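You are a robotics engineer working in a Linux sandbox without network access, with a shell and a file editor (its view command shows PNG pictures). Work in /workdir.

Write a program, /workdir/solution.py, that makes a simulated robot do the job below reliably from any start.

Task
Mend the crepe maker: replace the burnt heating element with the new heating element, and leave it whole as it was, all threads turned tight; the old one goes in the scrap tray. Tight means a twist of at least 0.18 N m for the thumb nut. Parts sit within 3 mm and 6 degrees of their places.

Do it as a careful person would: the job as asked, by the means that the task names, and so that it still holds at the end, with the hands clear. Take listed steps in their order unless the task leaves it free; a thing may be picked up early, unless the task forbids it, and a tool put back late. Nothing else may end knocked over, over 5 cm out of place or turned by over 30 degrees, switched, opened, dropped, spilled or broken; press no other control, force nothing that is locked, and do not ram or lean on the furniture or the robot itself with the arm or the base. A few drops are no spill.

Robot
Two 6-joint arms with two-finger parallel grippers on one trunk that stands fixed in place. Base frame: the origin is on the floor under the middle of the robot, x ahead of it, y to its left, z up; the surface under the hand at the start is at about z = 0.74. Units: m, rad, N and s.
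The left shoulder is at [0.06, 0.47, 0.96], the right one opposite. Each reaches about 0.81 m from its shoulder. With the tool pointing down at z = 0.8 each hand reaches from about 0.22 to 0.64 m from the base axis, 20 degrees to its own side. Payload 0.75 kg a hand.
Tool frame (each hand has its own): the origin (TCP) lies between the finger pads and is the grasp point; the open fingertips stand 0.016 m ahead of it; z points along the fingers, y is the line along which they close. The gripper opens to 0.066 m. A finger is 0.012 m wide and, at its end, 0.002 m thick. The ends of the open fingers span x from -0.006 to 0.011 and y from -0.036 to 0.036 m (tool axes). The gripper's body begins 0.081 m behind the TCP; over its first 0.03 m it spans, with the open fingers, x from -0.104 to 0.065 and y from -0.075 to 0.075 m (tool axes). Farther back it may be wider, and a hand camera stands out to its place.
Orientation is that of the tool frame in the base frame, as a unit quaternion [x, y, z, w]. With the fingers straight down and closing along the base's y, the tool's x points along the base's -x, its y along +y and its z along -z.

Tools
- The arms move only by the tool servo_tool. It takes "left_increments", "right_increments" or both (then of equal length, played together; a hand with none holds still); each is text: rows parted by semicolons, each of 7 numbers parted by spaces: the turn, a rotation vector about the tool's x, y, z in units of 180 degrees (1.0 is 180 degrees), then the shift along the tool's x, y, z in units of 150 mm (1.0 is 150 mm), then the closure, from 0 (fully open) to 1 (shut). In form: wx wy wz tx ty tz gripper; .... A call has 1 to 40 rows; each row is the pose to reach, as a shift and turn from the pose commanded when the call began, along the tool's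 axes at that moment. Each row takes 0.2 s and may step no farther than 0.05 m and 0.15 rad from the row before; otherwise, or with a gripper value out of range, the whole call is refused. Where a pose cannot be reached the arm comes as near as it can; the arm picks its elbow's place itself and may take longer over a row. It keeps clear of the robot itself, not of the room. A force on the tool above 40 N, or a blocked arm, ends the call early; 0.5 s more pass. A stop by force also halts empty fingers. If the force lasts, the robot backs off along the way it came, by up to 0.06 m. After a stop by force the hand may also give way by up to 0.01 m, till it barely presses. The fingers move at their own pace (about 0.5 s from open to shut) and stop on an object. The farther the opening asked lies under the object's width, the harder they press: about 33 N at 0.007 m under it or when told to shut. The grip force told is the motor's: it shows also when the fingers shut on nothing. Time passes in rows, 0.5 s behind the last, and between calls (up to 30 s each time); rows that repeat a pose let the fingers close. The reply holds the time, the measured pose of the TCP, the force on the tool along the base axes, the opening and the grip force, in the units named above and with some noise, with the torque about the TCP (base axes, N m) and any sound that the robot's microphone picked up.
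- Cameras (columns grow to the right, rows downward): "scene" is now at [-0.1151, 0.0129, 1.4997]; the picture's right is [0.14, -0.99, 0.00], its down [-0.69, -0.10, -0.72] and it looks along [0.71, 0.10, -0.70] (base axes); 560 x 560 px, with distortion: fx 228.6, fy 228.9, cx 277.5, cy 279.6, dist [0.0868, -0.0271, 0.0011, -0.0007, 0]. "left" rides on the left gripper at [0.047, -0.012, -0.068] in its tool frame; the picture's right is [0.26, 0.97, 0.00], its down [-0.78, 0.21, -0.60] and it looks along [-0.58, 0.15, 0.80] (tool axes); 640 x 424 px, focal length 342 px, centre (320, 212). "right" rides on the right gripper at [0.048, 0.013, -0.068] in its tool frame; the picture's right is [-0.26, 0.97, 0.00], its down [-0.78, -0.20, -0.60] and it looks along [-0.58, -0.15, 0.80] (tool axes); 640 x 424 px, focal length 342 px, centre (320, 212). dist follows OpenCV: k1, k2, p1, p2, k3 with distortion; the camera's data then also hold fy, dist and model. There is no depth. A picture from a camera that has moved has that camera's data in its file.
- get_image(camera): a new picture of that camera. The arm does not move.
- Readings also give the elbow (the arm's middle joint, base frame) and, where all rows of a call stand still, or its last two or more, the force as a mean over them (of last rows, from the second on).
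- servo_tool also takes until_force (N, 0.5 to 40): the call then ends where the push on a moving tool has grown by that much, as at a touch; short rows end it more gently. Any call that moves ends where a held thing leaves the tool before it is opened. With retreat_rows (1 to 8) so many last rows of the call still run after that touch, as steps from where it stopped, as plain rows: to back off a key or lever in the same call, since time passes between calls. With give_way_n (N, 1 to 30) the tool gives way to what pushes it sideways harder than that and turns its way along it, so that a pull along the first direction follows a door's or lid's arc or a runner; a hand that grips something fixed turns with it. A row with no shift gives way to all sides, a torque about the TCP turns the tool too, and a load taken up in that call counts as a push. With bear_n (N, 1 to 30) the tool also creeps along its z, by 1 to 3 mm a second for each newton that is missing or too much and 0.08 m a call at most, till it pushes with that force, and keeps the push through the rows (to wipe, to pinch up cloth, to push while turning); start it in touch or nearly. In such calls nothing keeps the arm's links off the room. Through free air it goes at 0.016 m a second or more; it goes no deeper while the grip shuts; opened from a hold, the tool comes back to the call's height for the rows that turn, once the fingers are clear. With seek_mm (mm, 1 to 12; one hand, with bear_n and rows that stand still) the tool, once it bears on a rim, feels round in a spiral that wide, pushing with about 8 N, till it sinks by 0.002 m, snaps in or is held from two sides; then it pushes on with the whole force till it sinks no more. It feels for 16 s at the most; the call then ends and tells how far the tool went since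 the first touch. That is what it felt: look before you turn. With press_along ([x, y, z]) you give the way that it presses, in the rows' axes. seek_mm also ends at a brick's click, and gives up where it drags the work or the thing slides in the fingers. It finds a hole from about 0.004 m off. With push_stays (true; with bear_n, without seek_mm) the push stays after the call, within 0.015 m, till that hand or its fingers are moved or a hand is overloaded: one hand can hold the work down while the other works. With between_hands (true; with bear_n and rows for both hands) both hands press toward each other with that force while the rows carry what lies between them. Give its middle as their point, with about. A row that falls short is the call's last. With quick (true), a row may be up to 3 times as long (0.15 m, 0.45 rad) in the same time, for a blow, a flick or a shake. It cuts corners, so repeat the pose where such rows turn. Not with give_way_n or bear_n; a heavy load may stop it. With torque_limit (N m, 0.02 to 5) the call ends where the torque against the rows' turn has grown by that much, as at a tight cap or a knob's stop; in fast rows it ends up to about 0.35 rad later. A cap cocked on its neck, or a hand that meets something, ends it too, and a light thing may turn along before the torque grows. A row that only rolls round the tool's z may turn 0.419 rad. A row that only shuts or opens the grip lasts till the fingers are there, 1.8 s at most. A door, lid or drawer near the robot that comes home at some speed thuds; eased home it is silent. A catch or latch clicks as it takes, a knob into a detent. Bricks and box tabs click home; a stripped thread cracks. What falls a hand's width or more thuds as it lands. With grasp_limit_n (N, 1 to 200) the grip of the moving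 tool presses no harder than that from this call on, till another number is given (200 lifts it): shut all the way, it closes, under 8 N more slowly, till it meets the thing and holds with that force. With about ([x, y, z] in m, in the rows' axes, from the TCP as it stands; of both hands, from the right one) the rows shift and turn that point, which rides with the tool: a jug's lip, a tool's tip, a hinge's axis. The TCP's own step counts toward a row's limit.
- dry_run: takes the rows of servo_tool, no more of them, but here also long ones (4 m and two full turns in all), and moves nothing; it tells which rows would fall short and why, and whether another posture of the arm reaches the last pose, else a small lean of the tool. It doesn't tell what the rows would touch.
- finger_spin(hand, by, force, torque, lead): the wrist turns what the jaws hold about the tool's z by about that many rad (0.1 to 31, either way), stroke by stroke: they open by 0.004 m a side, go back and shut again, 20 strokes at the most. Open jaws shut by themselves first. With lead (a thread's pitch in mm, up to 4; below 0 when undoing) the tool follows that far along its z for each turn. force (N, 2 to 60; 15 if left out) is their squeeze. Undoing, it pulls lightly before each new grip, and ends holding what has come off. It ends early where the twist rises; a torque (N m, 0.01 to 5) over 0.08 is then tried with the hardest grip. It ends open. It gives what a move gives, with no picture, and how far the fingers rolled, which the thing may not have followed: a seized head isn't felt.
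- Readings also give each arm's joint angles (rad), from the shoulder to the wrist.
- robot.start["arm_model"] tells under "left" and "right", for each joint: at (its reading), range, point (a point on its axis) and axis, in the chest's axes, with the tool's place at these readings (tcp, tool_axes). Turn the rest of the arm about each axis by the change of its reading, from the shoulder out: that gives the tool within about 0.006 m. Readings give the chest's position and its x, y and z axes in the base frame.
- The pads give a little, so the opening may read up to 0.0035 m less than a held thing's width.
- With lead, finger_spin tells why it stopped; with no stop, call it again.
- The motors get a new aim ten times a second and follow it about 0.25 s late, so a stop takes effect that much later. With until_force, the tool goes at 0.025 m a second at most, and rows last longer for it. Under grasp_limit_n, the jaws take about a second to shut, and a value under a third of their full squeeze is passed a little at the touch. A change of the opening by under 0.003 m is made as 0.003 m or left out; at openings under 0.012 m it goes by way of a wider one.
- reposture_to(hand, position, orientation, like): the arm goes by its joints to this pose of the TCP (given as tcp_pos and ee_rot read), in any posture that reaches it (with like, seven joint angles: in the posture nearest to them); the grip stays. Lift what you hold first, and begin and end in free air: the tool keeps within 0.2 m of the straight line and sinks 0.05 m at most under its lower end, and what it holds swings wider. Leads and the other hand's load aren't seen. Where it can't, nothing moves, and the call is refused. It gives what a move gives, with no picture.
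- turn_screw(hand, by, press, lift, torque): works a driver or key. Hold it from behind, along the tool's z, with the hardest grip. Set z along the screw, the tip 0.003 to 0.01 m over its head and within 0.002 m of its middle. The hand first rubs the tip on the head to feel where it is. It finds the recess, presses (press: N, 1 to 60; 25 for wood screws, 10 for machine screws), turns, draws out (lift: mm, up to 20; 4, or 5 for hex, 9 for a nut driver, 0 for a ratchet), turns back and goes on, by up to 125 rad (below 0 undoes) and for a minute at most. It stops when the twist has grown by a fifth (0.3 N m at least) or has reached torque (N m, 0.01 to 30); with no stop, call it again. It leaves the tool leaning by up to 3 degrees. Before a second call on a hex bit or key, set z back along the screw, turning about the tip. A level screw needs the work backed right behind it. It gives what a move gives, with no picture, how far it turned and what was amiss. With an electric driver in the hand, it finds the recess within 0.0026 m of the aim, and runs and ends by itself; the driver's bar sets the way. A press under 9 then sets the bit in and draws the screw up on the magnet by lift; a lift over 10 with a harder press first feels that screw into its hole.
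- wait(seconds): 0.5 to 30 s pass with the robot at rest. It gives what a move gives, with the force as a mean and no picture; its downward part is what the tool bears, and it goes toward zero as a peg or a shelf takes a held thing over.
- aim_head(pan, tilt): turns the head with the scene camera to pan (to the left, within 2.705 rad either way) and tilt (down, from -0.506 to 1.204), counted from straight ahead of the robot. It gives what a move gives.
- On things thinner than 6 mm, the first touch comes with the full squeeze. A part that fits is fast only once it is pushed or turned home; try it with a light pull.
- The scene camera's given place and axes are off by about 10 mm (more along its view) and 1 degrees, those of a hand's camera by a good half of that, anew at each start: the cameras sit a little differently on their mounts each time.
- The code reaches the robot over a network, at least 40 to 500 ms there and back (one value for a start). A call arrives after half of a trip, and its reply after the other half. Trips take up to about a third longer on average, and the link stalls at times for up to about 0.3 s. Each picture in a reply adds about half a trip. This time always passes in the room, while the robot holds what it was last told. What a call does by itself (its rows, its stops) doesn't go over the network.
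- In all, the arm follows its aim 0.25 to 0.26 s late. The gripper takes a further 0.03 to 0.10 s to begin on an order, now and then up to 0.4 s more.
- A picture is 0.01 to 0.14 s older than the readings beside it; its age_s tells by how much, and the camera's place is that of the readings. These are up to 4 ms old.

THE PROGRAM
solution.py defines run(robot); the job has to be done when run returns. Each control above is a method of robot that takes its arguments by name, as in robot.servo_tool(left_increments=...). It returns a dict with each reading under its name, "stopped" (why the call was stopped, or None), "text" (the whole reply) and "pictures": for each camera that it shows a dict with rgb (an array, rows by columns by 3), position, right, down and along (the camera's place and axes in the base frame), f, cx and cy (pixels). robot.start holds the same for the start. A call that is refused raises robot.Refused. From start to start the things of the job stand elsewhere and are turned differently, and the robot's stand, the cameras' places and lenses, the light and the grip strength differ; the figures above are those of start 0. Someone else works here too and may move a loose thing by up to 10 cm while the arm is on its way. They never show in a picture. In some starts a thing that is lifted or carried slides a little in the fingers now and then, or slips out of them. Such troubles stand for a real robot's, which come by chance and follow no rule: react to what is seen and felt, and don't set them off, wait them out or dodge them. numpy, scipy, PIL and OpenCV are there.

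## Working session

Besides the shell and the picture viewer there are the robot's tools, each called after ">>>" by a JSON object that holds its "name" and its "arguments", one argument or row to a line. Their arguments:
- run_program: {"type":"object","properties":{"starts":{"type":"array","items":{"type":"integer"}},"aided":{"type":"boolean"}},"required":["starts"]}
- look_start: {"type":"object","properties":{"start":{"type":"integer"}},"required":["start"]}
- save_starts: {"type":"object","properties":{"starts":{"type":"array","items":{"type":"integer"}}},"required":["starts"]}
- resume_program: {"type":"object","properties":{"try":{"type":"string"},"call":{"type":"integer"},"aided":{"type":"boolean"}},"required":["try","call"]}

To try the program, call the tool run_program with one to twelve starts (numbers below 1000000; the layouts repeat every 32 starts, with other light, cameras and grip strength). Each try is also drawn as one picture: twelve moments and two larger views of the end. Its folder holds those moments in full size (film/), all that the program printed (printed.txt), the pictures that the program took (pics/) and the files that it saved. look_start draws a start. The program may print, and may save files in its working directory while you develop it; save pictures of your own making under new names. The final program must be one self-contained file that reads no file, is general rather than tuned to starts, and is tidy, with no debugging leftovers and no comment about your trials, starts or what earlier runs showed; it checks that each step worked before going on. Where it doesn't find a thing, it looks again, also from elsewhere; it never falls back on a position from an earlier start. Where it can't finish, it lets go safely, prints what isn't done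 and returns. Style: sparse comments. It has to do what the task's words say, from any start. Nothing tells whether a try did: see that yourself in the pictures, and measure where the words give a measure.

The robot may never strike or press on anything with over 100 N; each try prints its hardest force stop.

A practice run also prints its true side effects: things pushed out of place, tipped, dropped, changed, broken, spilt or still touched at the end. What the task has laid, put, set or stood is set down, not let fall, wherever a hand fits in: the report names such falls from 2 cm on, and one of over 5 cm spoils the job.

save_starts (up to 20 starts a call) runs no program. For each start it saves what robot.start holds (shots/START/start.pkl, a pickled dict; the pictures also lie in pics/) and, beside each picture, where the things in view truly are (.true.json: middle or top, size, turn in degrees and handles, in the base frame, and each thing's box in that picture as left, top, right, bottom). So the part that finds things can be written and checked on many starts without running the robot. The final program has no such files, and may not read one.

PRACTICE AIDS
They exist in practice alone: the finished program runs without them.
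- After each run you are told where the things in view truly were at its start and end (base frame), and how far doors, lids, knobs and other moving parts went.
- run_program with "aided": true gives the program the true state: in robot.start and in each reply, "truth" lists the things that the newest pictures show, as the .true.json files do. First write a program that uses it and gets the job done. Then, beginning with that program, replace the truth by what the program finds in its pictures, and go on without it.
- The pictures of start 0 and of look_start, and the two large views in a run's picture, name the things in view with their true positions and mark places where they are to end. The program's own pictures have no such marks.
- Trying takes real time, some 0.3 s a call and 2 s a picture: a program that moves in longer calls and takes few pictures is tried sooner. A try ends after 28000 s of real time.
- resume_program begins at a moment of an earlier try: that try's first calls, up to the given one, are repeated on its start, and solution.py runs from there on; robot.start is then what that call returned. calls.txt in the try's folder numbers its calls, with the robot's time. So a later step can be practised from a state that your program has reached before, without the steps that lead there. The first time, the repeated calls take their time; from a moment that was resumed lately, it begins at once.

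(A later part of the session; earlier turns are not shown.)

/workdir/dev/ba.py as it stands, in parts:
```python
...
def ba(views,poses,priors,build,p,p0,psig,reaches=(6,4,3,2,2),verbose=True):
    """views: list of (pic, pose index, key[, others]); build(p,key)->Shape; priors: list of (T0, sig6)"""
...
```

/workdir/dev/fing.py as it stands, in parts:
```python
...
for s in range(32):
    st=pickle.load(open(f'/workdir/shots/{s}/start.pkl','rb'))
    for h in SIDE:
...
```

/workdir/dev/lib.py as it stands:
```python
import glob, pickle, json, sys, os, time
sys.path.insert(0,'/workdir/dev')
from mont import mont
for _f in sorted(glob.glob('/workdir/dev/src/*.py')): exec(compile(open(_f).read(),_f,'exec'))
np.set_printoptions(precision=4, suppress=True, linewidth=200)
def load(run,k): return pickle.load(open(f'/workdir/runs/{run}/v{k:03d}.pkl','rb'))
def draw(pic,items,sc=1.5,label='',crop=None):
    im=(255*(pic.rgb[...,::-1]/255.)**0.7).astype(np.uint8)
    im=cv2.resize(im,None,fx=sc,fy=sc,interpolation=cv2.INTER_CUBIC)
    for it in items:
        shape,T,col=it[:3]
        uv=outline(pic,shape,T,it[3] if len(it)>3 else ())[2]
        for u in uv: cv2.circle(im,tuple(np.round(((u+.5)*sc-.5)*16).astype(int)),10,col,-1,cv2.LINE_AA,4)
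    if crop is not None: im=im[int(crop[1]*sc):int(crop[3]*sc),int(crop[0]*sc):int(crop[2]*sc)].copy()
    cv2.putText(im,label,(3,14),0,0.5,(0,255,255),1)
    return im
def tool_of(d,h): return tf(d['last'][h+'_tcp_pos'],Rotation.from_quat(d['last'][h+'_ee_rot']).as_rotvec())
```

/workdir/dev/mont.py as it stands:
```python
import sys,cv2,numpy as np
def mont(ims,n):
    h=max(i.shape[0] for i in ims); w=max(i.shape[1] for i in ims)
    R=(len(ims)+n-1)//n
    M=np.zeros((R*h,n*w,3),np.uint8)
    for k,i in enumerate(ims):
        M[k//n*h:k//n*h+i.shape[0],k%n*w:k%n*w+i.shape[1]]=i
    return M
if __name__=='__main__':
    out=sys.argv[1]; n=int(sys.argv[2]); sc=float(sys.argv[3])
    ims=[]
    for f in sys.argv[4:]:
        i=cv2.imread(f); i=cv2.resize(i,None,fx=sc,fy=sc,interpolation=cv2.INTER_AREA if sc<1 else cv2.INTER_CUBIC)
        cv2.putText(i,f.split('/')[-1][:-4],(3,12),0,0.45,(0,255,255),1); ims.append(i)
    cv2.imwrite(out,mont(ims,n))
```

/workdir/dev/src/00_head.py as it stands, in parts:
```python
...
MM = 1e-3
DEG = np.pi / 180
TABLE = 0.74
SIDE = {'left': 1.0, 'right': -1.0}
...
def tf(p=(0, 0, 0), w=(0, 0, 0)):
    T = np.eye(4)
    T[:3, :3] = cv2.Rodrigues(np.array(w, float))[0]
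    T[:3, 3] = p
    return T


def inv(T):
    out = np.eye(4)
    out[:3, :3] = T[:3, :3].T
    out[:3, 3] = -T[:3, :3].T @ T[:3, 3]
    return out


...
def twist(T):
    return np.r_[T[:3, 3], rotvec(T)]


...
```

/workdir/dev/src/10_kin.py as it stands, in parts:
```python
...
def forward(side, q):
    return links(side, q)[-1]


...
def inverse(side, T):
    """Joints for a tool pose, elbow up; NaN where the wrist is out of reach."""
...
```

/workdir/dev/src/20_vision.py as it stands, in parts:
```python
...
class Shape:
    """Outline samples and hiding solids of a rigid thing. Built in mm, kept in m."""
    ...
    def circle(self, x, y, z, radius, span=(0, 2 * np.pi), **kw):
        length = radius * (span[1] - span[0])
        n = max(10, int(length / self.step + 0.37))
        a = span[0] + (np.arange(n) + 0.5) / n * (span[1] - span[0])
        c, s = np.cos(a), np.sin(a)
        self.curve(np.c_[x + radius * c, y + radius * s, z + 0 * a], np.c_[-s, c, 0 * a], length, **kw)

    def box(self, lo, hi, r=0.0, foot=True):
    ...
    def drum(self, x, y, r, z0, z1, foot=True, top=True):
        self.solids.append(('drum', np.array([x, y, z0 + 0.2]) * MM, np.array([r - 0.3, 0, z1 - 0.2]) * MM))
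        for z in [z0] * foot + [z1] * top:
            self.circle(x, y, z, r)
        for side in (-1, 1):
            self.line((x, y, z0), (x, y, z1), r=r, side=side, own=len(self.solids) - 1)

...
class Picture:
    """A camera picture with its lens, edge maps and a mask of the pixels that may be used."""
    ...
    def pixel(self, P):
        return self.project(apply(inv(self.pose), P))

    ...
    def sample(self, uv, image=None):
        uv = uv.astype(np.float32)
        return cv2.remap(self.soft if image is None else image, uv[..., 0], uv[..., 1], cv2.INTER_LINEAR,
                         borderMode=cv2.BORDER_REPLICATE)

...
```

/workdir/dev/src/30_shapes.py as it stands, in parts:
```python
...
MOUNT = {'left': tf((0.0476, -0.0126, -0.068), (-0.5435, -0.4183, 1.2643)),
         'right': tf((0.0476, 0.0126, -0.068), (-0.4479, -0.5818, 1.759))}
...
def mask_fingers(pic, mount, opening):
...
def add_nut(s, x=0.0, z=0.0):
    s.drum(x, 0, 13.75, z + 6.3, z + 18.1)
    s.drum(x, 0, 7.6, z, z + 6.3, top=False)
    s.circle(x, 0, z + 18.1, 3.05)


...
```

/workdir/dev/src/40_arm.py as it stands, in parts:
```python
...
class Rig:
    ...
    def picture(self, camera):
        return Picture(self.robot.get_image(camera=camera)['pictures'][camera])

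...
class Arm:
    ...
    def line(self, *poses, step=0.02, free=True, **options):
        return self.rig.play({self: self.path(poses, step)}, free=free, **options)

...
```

View /workdir/pics/a.png

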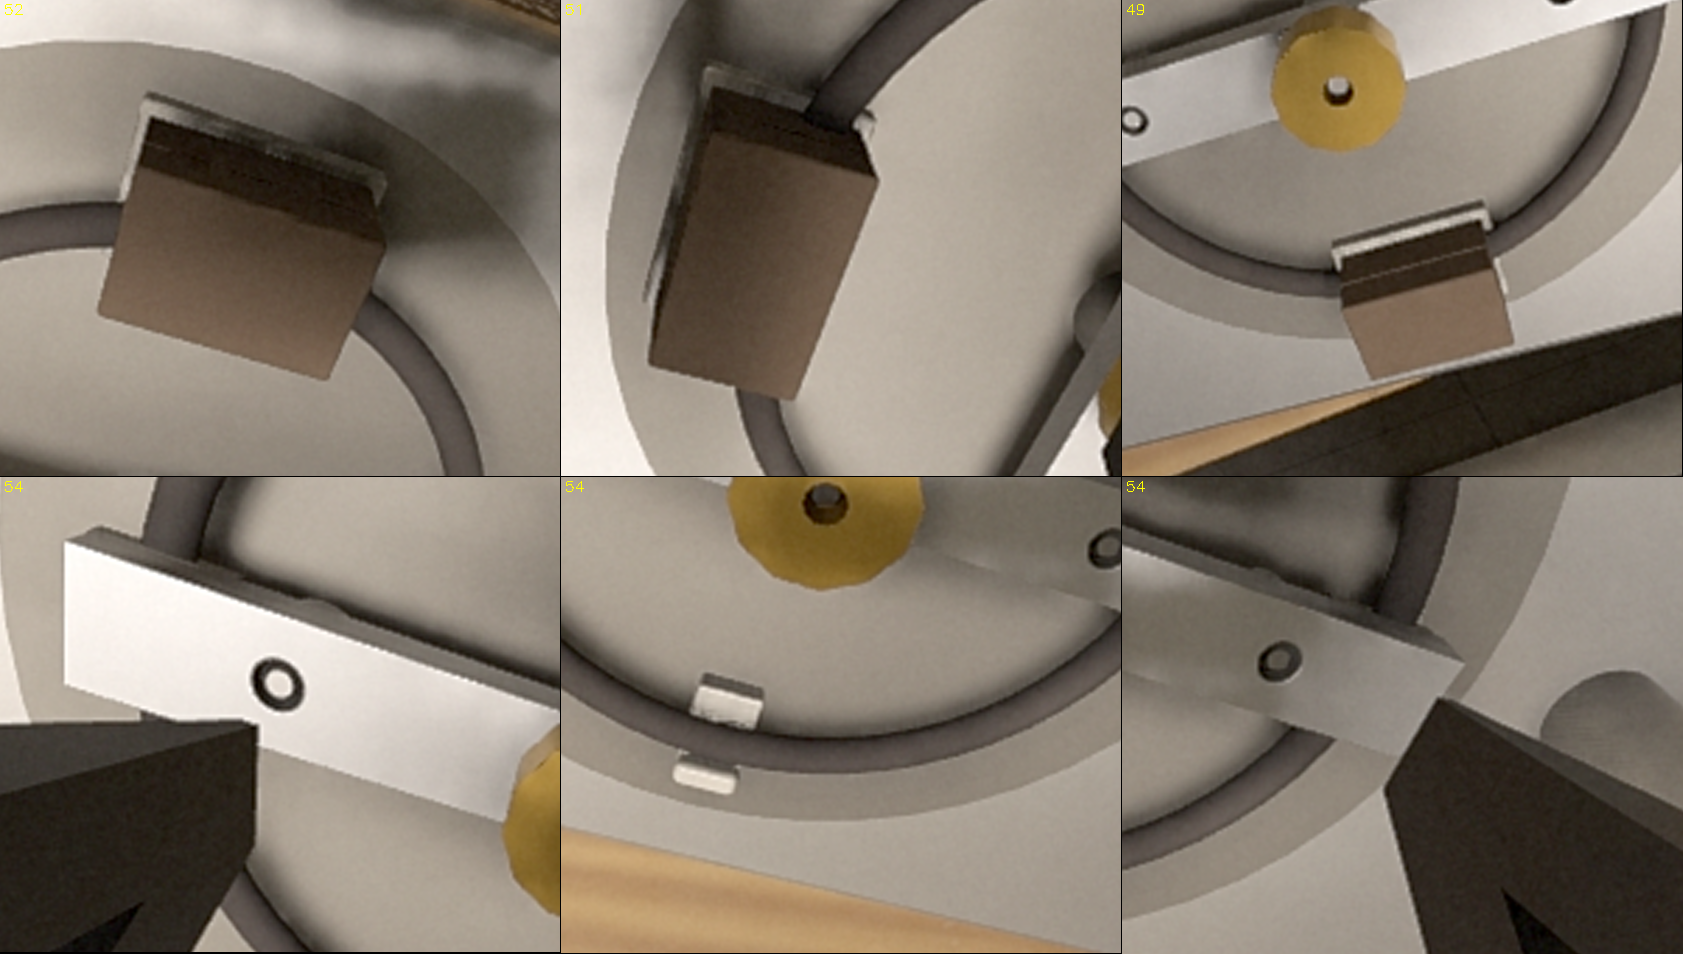

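```bash
cd /workdir/dev; cat >> lib.py <<'EOF'
def handpic(run,k,mask=True):
    d=load(run,k); pic=Picture(d['pic']); h=d['cam']; s=SIDE[h]; e=d['error']
    q=inverse(s,pic.told@inv(MOUNT[h])); pic.tool=forward(s,q+e[:6]); pic.pose=pic.tool@tf(e[6:9],e[9:])@d['mount']
    if mask: mask_fingers(pic,d['mount'],d['last'][h+'_opening'])
    pic.d=d
    return pic
def npics(run): return len(glob.glob(f'/workdir/runs/{run}/v*.pkl'))
def state(run,n): return pickle.load(open(f'/workdir/runs/{run}/state_{n}.pkl','rb'))
EOF
cat > inner.py <<'EOF'
from ba import *
P=dict(hx=(147.1,2),hy=(117,2),hz=(61,2),hr=(2.2,1),postr=(12,.5),post1=(103.5,2),studr=(2.8,.5),stud1=(123,.5),wellr=(92,3),wellz=(62,2),
 barx=(80,.3),bary=(10,.3),bar0=(74,3),bar1=(84,.5),pinx=(50,3),holer=(3.2,.5),pinr=(2,.5),pin1=(84,2),ringr=(72,1),tube=(4,.5),ringz=(70,1),
 bx=(20,2),by0=(-88,.5),by1=(-60,3),bz0=(66,2),bz1=(91,.5),sx=(22,2),sy0=(-90,2),sy1=(-58,3),sz1=(66,2),nut=(84,1),bossr=(7,2))
names=list(P);p0=np.array([v[0] for v in P.values()],float);psig=np.array([v[1] for v in P.values()],float)
def build(p,key=None):
    v=dict(zip(names,p));s=Shape()
    s.box((-v['hx'],-v['hy'],0),(v['hx'],v['hy'],v['hz']),r=v['hr'],foot=False)
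    s.circle(0,0,v['wellz'],v['wellr'])
    for g in (-1,1):
        s.drum(130*g,0,v['postr'],v['hz'],v['post1']); s.drum(130*g,0,v['studr'],v['post1'],v['stud1'])
        s.circle(g*v['pinx'],0,v['bar1'],v['holer']); s.circle(g*v['pinx'],0,v['pin1'],v['pinr'])
        s.circle(0,0,v['ringz'],v['ringr'],r=v['tube'],side=g)
    s.box((-v['barx'],-v['bary'],v['bar0']),(v['barx'],v['bary'],v['bar1']))
    s.box((-v['bx'],v['by0'],v['bz0']),(v['bx'],v['by1'],v['bz1']))
    s.box((-v['sx'],v['sy0'],v['hz']+1),(v['sx'],v['sy1'],v['sz1']))
    s.drum(0,0,v['bossr'],v['hz']+1,v['bar0'],top=False)
    add_nut(s,0,v['nut'])
    return s
data=[]
for s in (13,14,15):
    run=f'011_start{s}';M=state(run,'d')['rig']['anchor'];n=npics(run)
    for k in range(n-9,n+1):
        pic=handpic(run,k);data.append((pic,inv(pic.pose)@M))
p=p0.copy();sg=np.array([2*MM]*3+[.5*DEG]*3)
poses=[T for _,T in data]
p,sd,sh=ba([(d[0],i,0) for i,d in enumerate(data)],poses,[(T,sg) for _,T in data],build,p,p0,psig,reaches=(12,10,8,8,6,6,5,4,4,3,3,2,2))
print(' '.join(f'{n}={a:.2f}({b:.2f})' for n,a,b in zip(names,p,sd)),sh.round(2))
print(np.array([twist(inv(T)@Q) for (_,T),Q in zip(data,poses)]).std(0)*1e3)
S=build(p)
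cv2.imwrite('/workdir/pics/a.png',mont([draw(data[i][0],[(S,poses[i],(0,255,0))],1.3,'%.2f'%sh[i]) for i in (14,16,17,19)],2))
EOF
python3 inner.py
```

```text
hx=146.57(0.08) hy=116.56(0.06) hz=60.19(0.22) hr=-0.44(0.19) postr=11.91(0.02) post1=103.31(0.22) studr=2.84(0.03) stud1=122.35(0.23) wellr=94.13(0.07) wellz=67.54(0.23) barx=79.67(0.05) bary=9.98(0.01) bar0=74.62(0.22) bar1=84.39(0.21) pinx=49.97(0.05) holer=3.64(0.03) pinr=2.00(0.50) pin1=84.00(2.00) ringr=71.92(0.03) tube=3.91(0.01) ringz=70.16(0.21) bx=19.92(0.02) by0=-87.87(0.04) by1=-62.15(0.03) bz0=66.95(0.24) bz1=90.46(0.22) sx=19.89(0.04) sy0=-90.02(0.05) sy1=-60.03(0.04) sz1=65.73(0.25) nut=84.34(0.22) bossr=9.18(0.06) [0.83 0.85 0.84 0.9  0.89 0.87 0.87 0.81 0.86 0.89 0.84 0.85 0.85 0.92 0.89 0.88 0.86 0.83 0.86 0.9  0.85 0.84 0.75 0.84 0.84 0.82 0.81 0.81 0.83 0.89]
[0.9031 0.4081 0.611  3.0507 4.1276 2.2775]
```

View /workdir/pics/a.png

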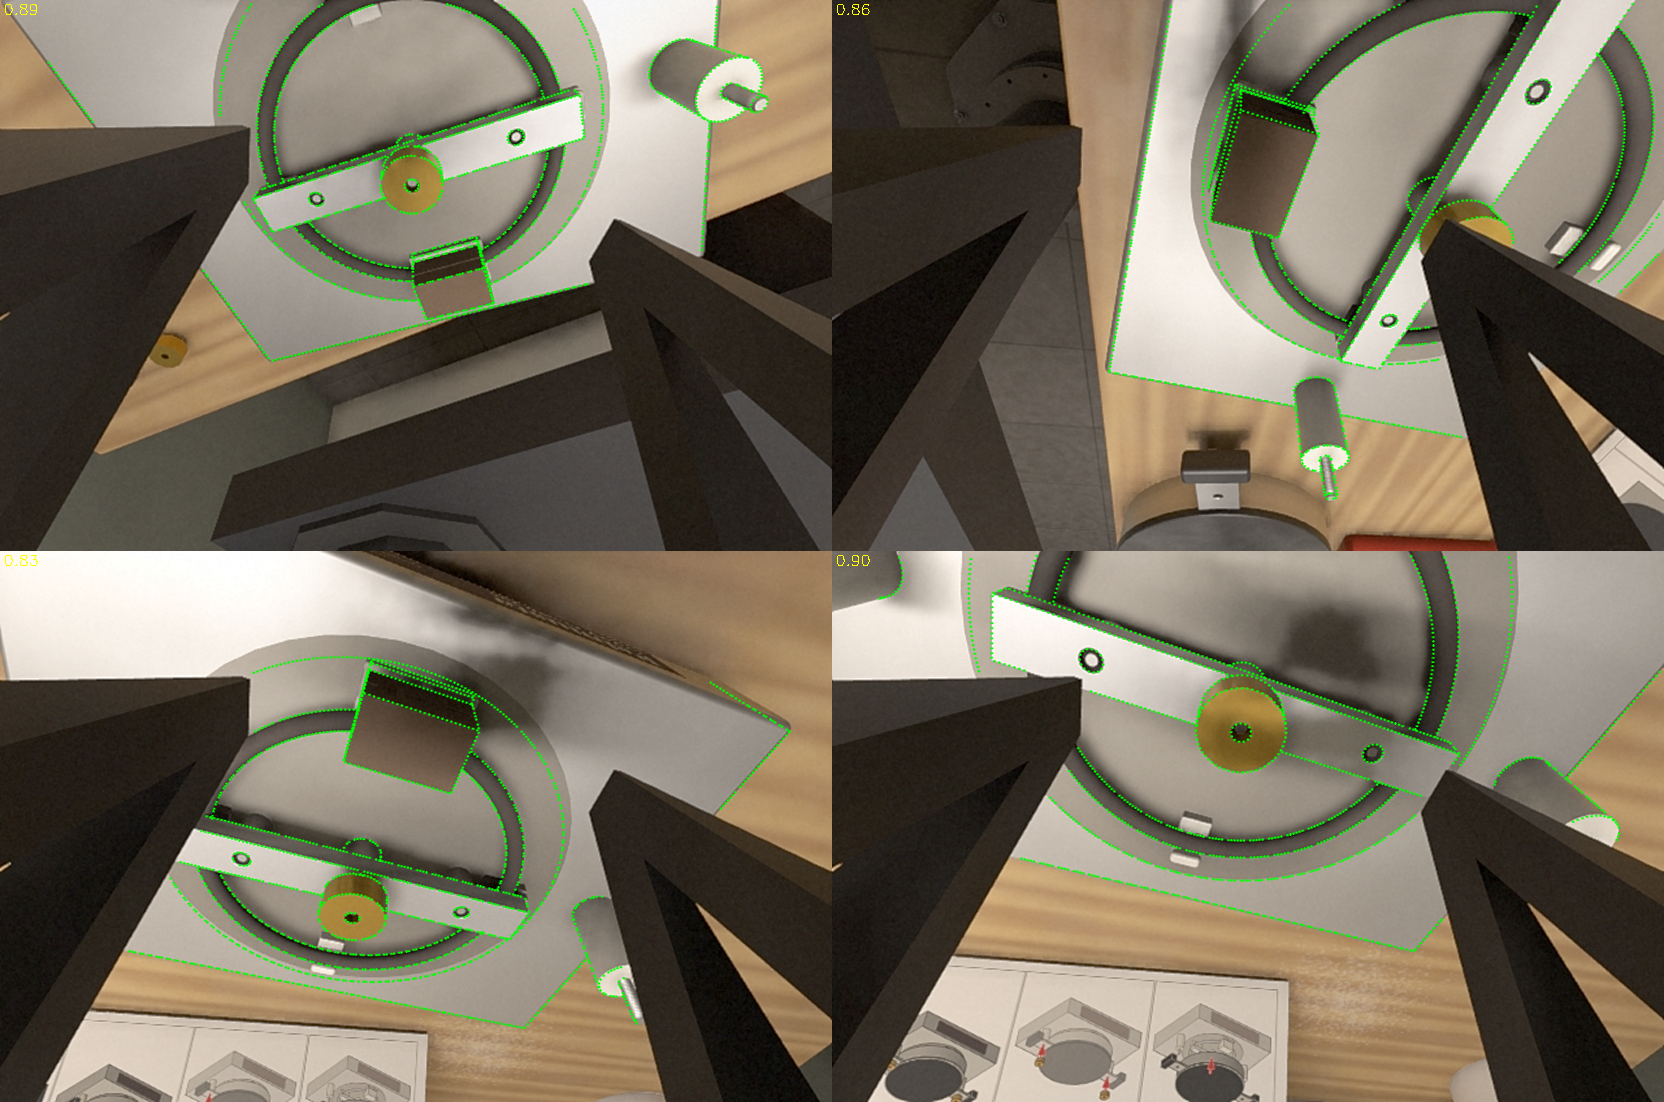

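```bash
cd /workdir/dev; sed -i 's/wellr=(92,3),wellz=(62,2)/wellr=(98,3),wellz=(60.5,.5)/; s/hr=(2.2,1)/hr=(0.01,.0001)/; s/pin1=(84,2)/pin1=(85,2)/' inner.py; python3 inner.py | head -1 | cut -c1-700; cat >> lib.py <<'EOF'
def moves(run):
    out=[]
    with open(f'/workdir/runs/{run}/moves.pkl','rb') as f:
        try:
            while True: out.append(pickle.load(f))
        except EOFError: return out
EOF
cat > k.py <<'EOF'
from lib import *
for run in sorted(glob.glob('/workdir/runs/011_*')):
    run=run.split('/')[-1]; Ms=[m for m in moves(run) if m['arm']=='left']
    same=[[] for _ in range(6)]; rev=[[] for _ in range(6)]; small=[]
    for a,b in zip(Ms,Ms[1:]):
        if not(a['free'] and b['free'] and a['ok'] and b['ok']): continue
        da=a['cmd'][-1]-(a['cmd'][-2] if len(a['cmd'])>1 else a['aim0']); dc=b['cmd'][-1]-b['aim0']; dq=b['q']-b['q0']
        db=b['cmd'][-1]-(b['cmd'][-2] if len(b['cmd'])>1 else b['aim0'])
        if np.abs(dc[:5]).max()>.25: continue
        for j in range(6):
            if abs(a['q'][j]-a['q0'][j])>.012 and abs(dq[j])>.012 and db[j]*dq[j]>0:
                (same if da[j]*dq[j]>0 else rev)[j].append((dc[j]-dq[j])*np.sign(dq[j])*1e3)
    f=lambda L:' '.join('%5.1f±%.1f(%d)'%(np.mean(x),np.std(x),len(x)) if x else '      -     ' for x in L)
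    print(run,'same',f(same)); print(' '*len(run),'rev ',f(rev))
EOF
python3 k.py
```

```text
hx=146.63(0.05) hy=116.61(0.04) hz=60.30(0.20) hr=0.01(0.00) postr=11.92(0.02) post1=103.34(0.20) studr=2.84(0.03) stud1=122.36(0.21) wellr=99.74(0.03) wellz=60.52(0.20) barx=79.63(0.04) bary=9.98(0.01) bar0=74.68(0.20) bar1=84.44(0.20) pinx=49.98(0.04) holer=3.63(0.03) pinr=2.96(0.04) pin1=85.87(0.23) ringr=71.90(0.02) tube=3.90(0.01) ringz=70.21(0.20) bx=19.89(0.02) by0=-87.82(0.04) by1=-62.13(0.03) bz0=67.08(0.22) bz1=90.60(0.20) sx=19.80(0.04) sy0=-89.97(0.04) sy1=-59.99(0.04) sz1=65.78(0.23) nut=84.41(0.20) bossr=9.20(0.05) [0.95 0.99 0.99 0.97 0.97 0.96 0.96 0.96 0.95 0.96 0.96 0.99 0.98 0.98 0.98 0.96 0.95 0.96 0.95 0.95 0.96 0.94 0.94 0.93 0.93 0.89 0.88 0.92 0.89 0.88]
011_start0 same       -       -0.5±2.5(2)  -0.8±6.0(3)       -        4.6±1.7(2)   1.7±0.0(1)
           rev    8.9±0.0(1)  16.2±0.0(1)  12.4±2.8(3)       -        2.9±3.5(4)   8.3±0.0(1)
011_start13 same  -2.6±1.1(2)  -1.6±5.0(11)   0.7±3.4(10)  -4.7±2.8(2)   2.4±5.6(10)  -2.6±5.3(6)
            rev    4.1±3.1(4)  16.7±0.4(4)  22.4±12.3(5)   5.0±3.9(3)   5.9±5.5(5)  12.0±1.7(3)
011_start14 same  -1.9±1.5(3)  -1.3±3.3(11)  -0.5±4.1(12)       -       -1.9±4.0(10)  -0.3±3.9(5)
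            rev    8.1±1.0(3)  22.8±1.3(4)  17.6±3.5(6)   2.8±2.2(2)   6.6±4.8(3)  18.2±1.1(2)
011_start15 same   0.4±3.7(3)  -2.0±4.4(14)  -3.0±9.1(9)   0.6±2.7(2)  -0.6±6.3(11)   1.1±1.4(5)
            rev    7.1±3.3(5)  18.8±1.3(4)  20.1±5.6(7)  -2.2±0.0(1)   2.9±3.3(4)  13.5±1.4(2)
011_start17 same       -       -8.1±8.2(3) -18.3±18.6(2)   1.8±2.6(3) -10.5±9.6(2)  -1.7±1.0(2)
            rev    6.2±0.0(1)  15.1±0.0(1)  21.3±4.0(2)       -        2.3±2.4(2)       -     
011_start24 same   0.2±0.0(1)  -1.3±2.9(7)  -2.4±3.2(8)   1.7±0.6(2)  -3.1±4.0(5)   0.4±1.6(3)
            rev    6.3±0.1(2)  26.2±4.0(2)  19.1±8.0(4)   2.5±0.0(1)   3.9±6.3(4)  13.1±3.1(5)
011_start7 same       -       -3.4±5.0(8)  -4.7±9.4(6)  -3.8±7.1(4)   3.1±11.1(5)  -3.5±7.5(5)
           rev   12.4±0.0(1)  28.9±6.1(3)  21.2±17.9(3)   2.5±7.1(3)   2.6±4.2(4)  10.5±5.0(4)
011_start8 same   3.9±0.0(1)  -0.4±5.5(3)  -1.7±3.6(4)       -       -4.3±1.5(2)  -0.6±6.5(2)
           rev    9.7±0.0(1)  17.9±0.3(2)  17.1±1.3(2)       -        3.2±6.3(2)  19.9±0.0(1)
```

```bash
cd /workdir/dev; cat > k.py <<'EOF'
from lib import *
ims=[]
for s in (0,1,7,9,11,13,18,22,26,27,29,31):
    pic=Picture(pickle.load(open(f'/workdir/shots/{s}/start.pkl','rb'))['pictures']['scene'])
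    xs=np.arange(1.05,0.1,-.004);ys=np.arange(1.05,-.95,-.004)
    G=np.stack([*np.meshgrid(xs,ys,indexing='ij'),np.full((len(xs),len(ys)),TABLE)],-1)
    im=pic.sample(pic.pixel(G),pic.rgb)[...,::-1]; im=(255*(im/255.)**.7).astype(np.uint8).copy()
    for x in (.25,.5,.75): cv2.line(im,(0,int((1.05-x)/.004)),(500,int((1.05-x)/.004)),(0,255,0),1)
    for y in (.75,.5,0,-.5): cv2.line(im,(int((1.05-y)/.004),0),(int((1.05-y)/.004),300),(0,255,0),1)
    cv2.putText(im,str(s),(3,14),0,.5,(0,255,255),1); ims.append(im)
cv2.imwrite('/workdir/pics/a.png',mont(ims,3))
EOF
python3 k.py
```

```text
(no output)
```

View /workdir/pics/a.png

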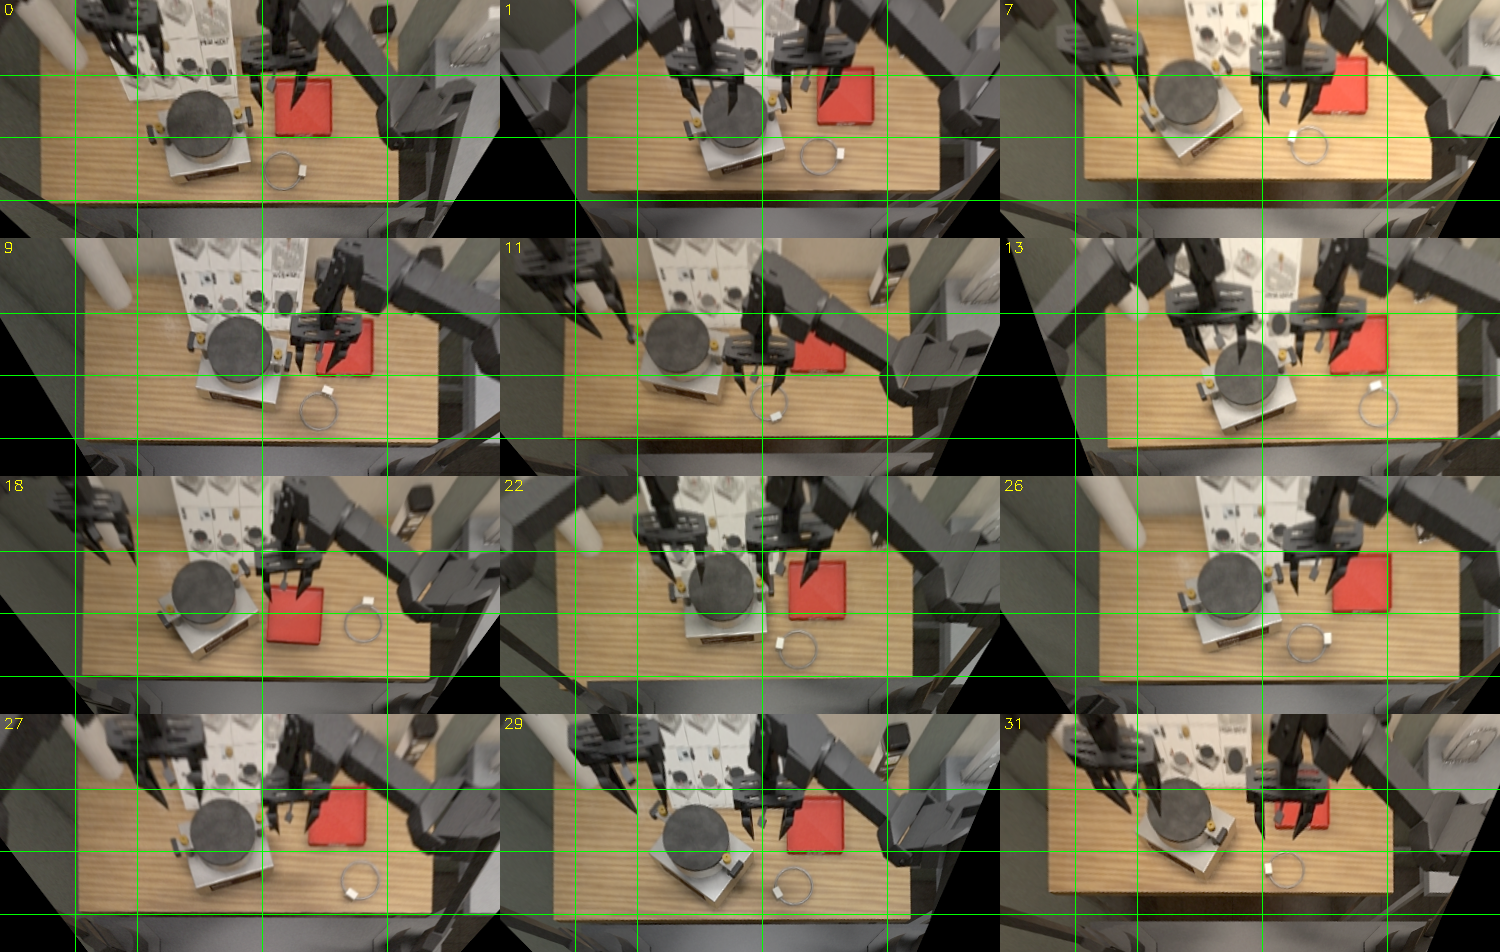

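```bash
cd /workdir/dev; ls; wc -l src/*.py *.py; cat src/00_head.py src/10_kin.py
```

```text
ba.py
base0.py
base1.py
devhead.py
e.py
ecommon.py
exp.sh
fing.py
fric.py
inner.py
k.py
kerr.py
kerr2.py
kin.py
lay.py
lib.py
mk.pkl
mk.py
mont.py
sim.py
src
tab.py
vm.py
   83 src/00_head.py
   50 src/10_kin.py
  242 src/20_vision.py
   65 src/30_shapes.py
  233 src/40_arm.py
   29 ba.py
   51 base0.py
  117 base1.py
   59 devhead.py
  227 e.py
  170 ecommon.py
   39 fing.py
   40 fric.py
   31 inner.py
   11 k.py
   21 kerr.py
   25 kerr2.py
   17 kin.py
   21 lay.py
   31 lib.py
   49 mk.py
   15 mont.py
   43 sim.py
   13 tab.py
    9 vm.py
 1691 total
"""Replaces the heating element of a crepe maker with two soft arms, guided by the hand cameras."""
import cv2
import numpy as np
from scipy.optimize import least_squares
from scipy.spatial.transform import Rotation

MM = 1e-3
DEG = np.pi / 180
TABLE = 0.74
SIDE = {'left': 1.0, 'right': -1.0}
X, Y, Z = np.eye(3)


# ---------------------------------------------------------------- poses

def tf(p=(0, 0, 0), w=(0, 0, 0)):
    T = np.eye(4)
    T[:3, :3] = cv2.Rodrigues(np.array(w, float))[0]
    T[:3, 3] = p
    return T


def inv(T):
    out = np.eye(4)
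    out[:3, :3] = T[:3, :3].T
    out[:3, 3] = -T[:3, :3].T @ T[:3, 3]
    return out


def rx(a):
    return tf(w=(a, 0, 0))


def ry(a):
    return tf(w=(0, a, 0))


def rz(a):
    return tf(w=(0, 0, a))


def up(z):
    return tf((0, 0, z))


def rotvec(T):
    return Rotation.from_matrix(T[:3, :3]).as_rotvec()


def twist(T):
    return np.r_[T[:3, 3], rotvec(T)]


def apply(T, P):
    return np.asarray(P, float) @ T[:3, :3].T + T[:3, 3]


def norm(v):
    return np.linalg.norm(v, axis=-1)


def unit(v):
    return v / (norm(v)[..., None] + 1e-12)


def wrap(a):
    return (a + np.pi) % (2 * np.pi) - np.pi


def yaw_of(T):
    return np.arctan2(T[1, 0] - T[0, 1], T[0, 0] + T[1, 1])


def tilt_of(T):
    return np.arccos(np.clip(abs(T[2, 2]), 0, 1))


def flat(x, y, z, yaw):
    return tf((x, y, z), (0, 0, yaw))


def blend(A, B, t):
    return tf((B - A)[:3, 3] * t) @ A @ tf(w=rotvec(inv(A) @ B) * t)


# ---------------------------------------------------------------- arm geometry

LOW = np.array([-3.0, -1.75, 0.2, -3.0, 0.12, -3.0])
HIGH = np.array([3.0, 1.2, 3.05, 3.0, 2.17, 3.0])
UPPER, FORE, HAND = np.array([0.05955, 0, 0.3]), 0.3, 0.1998


def shoulder(side):
    return np.array([0.06, 0.47 * side, 0.96])


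def links(side, q):
    A = [tf(shoulder(side), (0, 0, -side * q[0]))]
    A.append(A[-1] @ ry(q[1]))
    A.append(A[-1] @ tf(UPPER, (0, q[2], 0)))
    A.append(A[-1] @ tf((0, 0, FORE), (0, 0, -side * q[3])))
    A.append(A[-1] @ ry(q[4]))
    A.append(A[-1] @ tf((0, 0, HAND), (0, 0, -side * q[5])))
    return A


def forward(side, q):
    return links(side, q)[-1]


def jacobian(side, q):
    A = links(side, q)
    axes = np.array([T[:3, 1] if i in (1, 2, 4) else -side * T[:3, 2] for i, T in enumerate(A)])
    return np.c_[np.cross(axes, [(A[-1] - T)[:3, 3] for T in A]), axes].T


def inverse(side, T):
    """Joints for a tool pose, elbow up; NaN where the wrist is out of reach."""
    w = T[:3, 3] - HAND * T[:3, 2] - shoulder(side)
    upper, crook = norm(UPPER), np.arctan2(UPPER[0], UPPER[2])
    cosine = (w @ w - upper ** 2 - FORE ** 2) / (2 * upper * FORE)
    if abs(cosine) > 1:
        return np.full(6, np.nan)
    bend, waist = np.arccos(cosine), np.arctan2(w[1], w[0])
    lift = np.arctan2(norm(w[:2]), w[2]) - np.arctan2(FORE * np.sin(bend), upper + FORE * cosine) - crook
    R = inv(rz(waist) @ ry(lift + bend + crook)) @ T
    return np.array([-side * waist, lift, bend + crook, -side * np.arctan2(R[1, 2], R[0, 2]),
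                     np.arccos(np.clip(R[2, 2], -1, 1)), -side * np.arctan2(R[2, 1], -R[2, 0])])


def down(p, yaw=0.0, pitch=0.0):
    """Fingers down. At yaw 0 they close along y and the camera looks along +x; pitch tips them that way."""
    return tf(p) @ rz(yaw) @ ry(np.pi - pitch)
```

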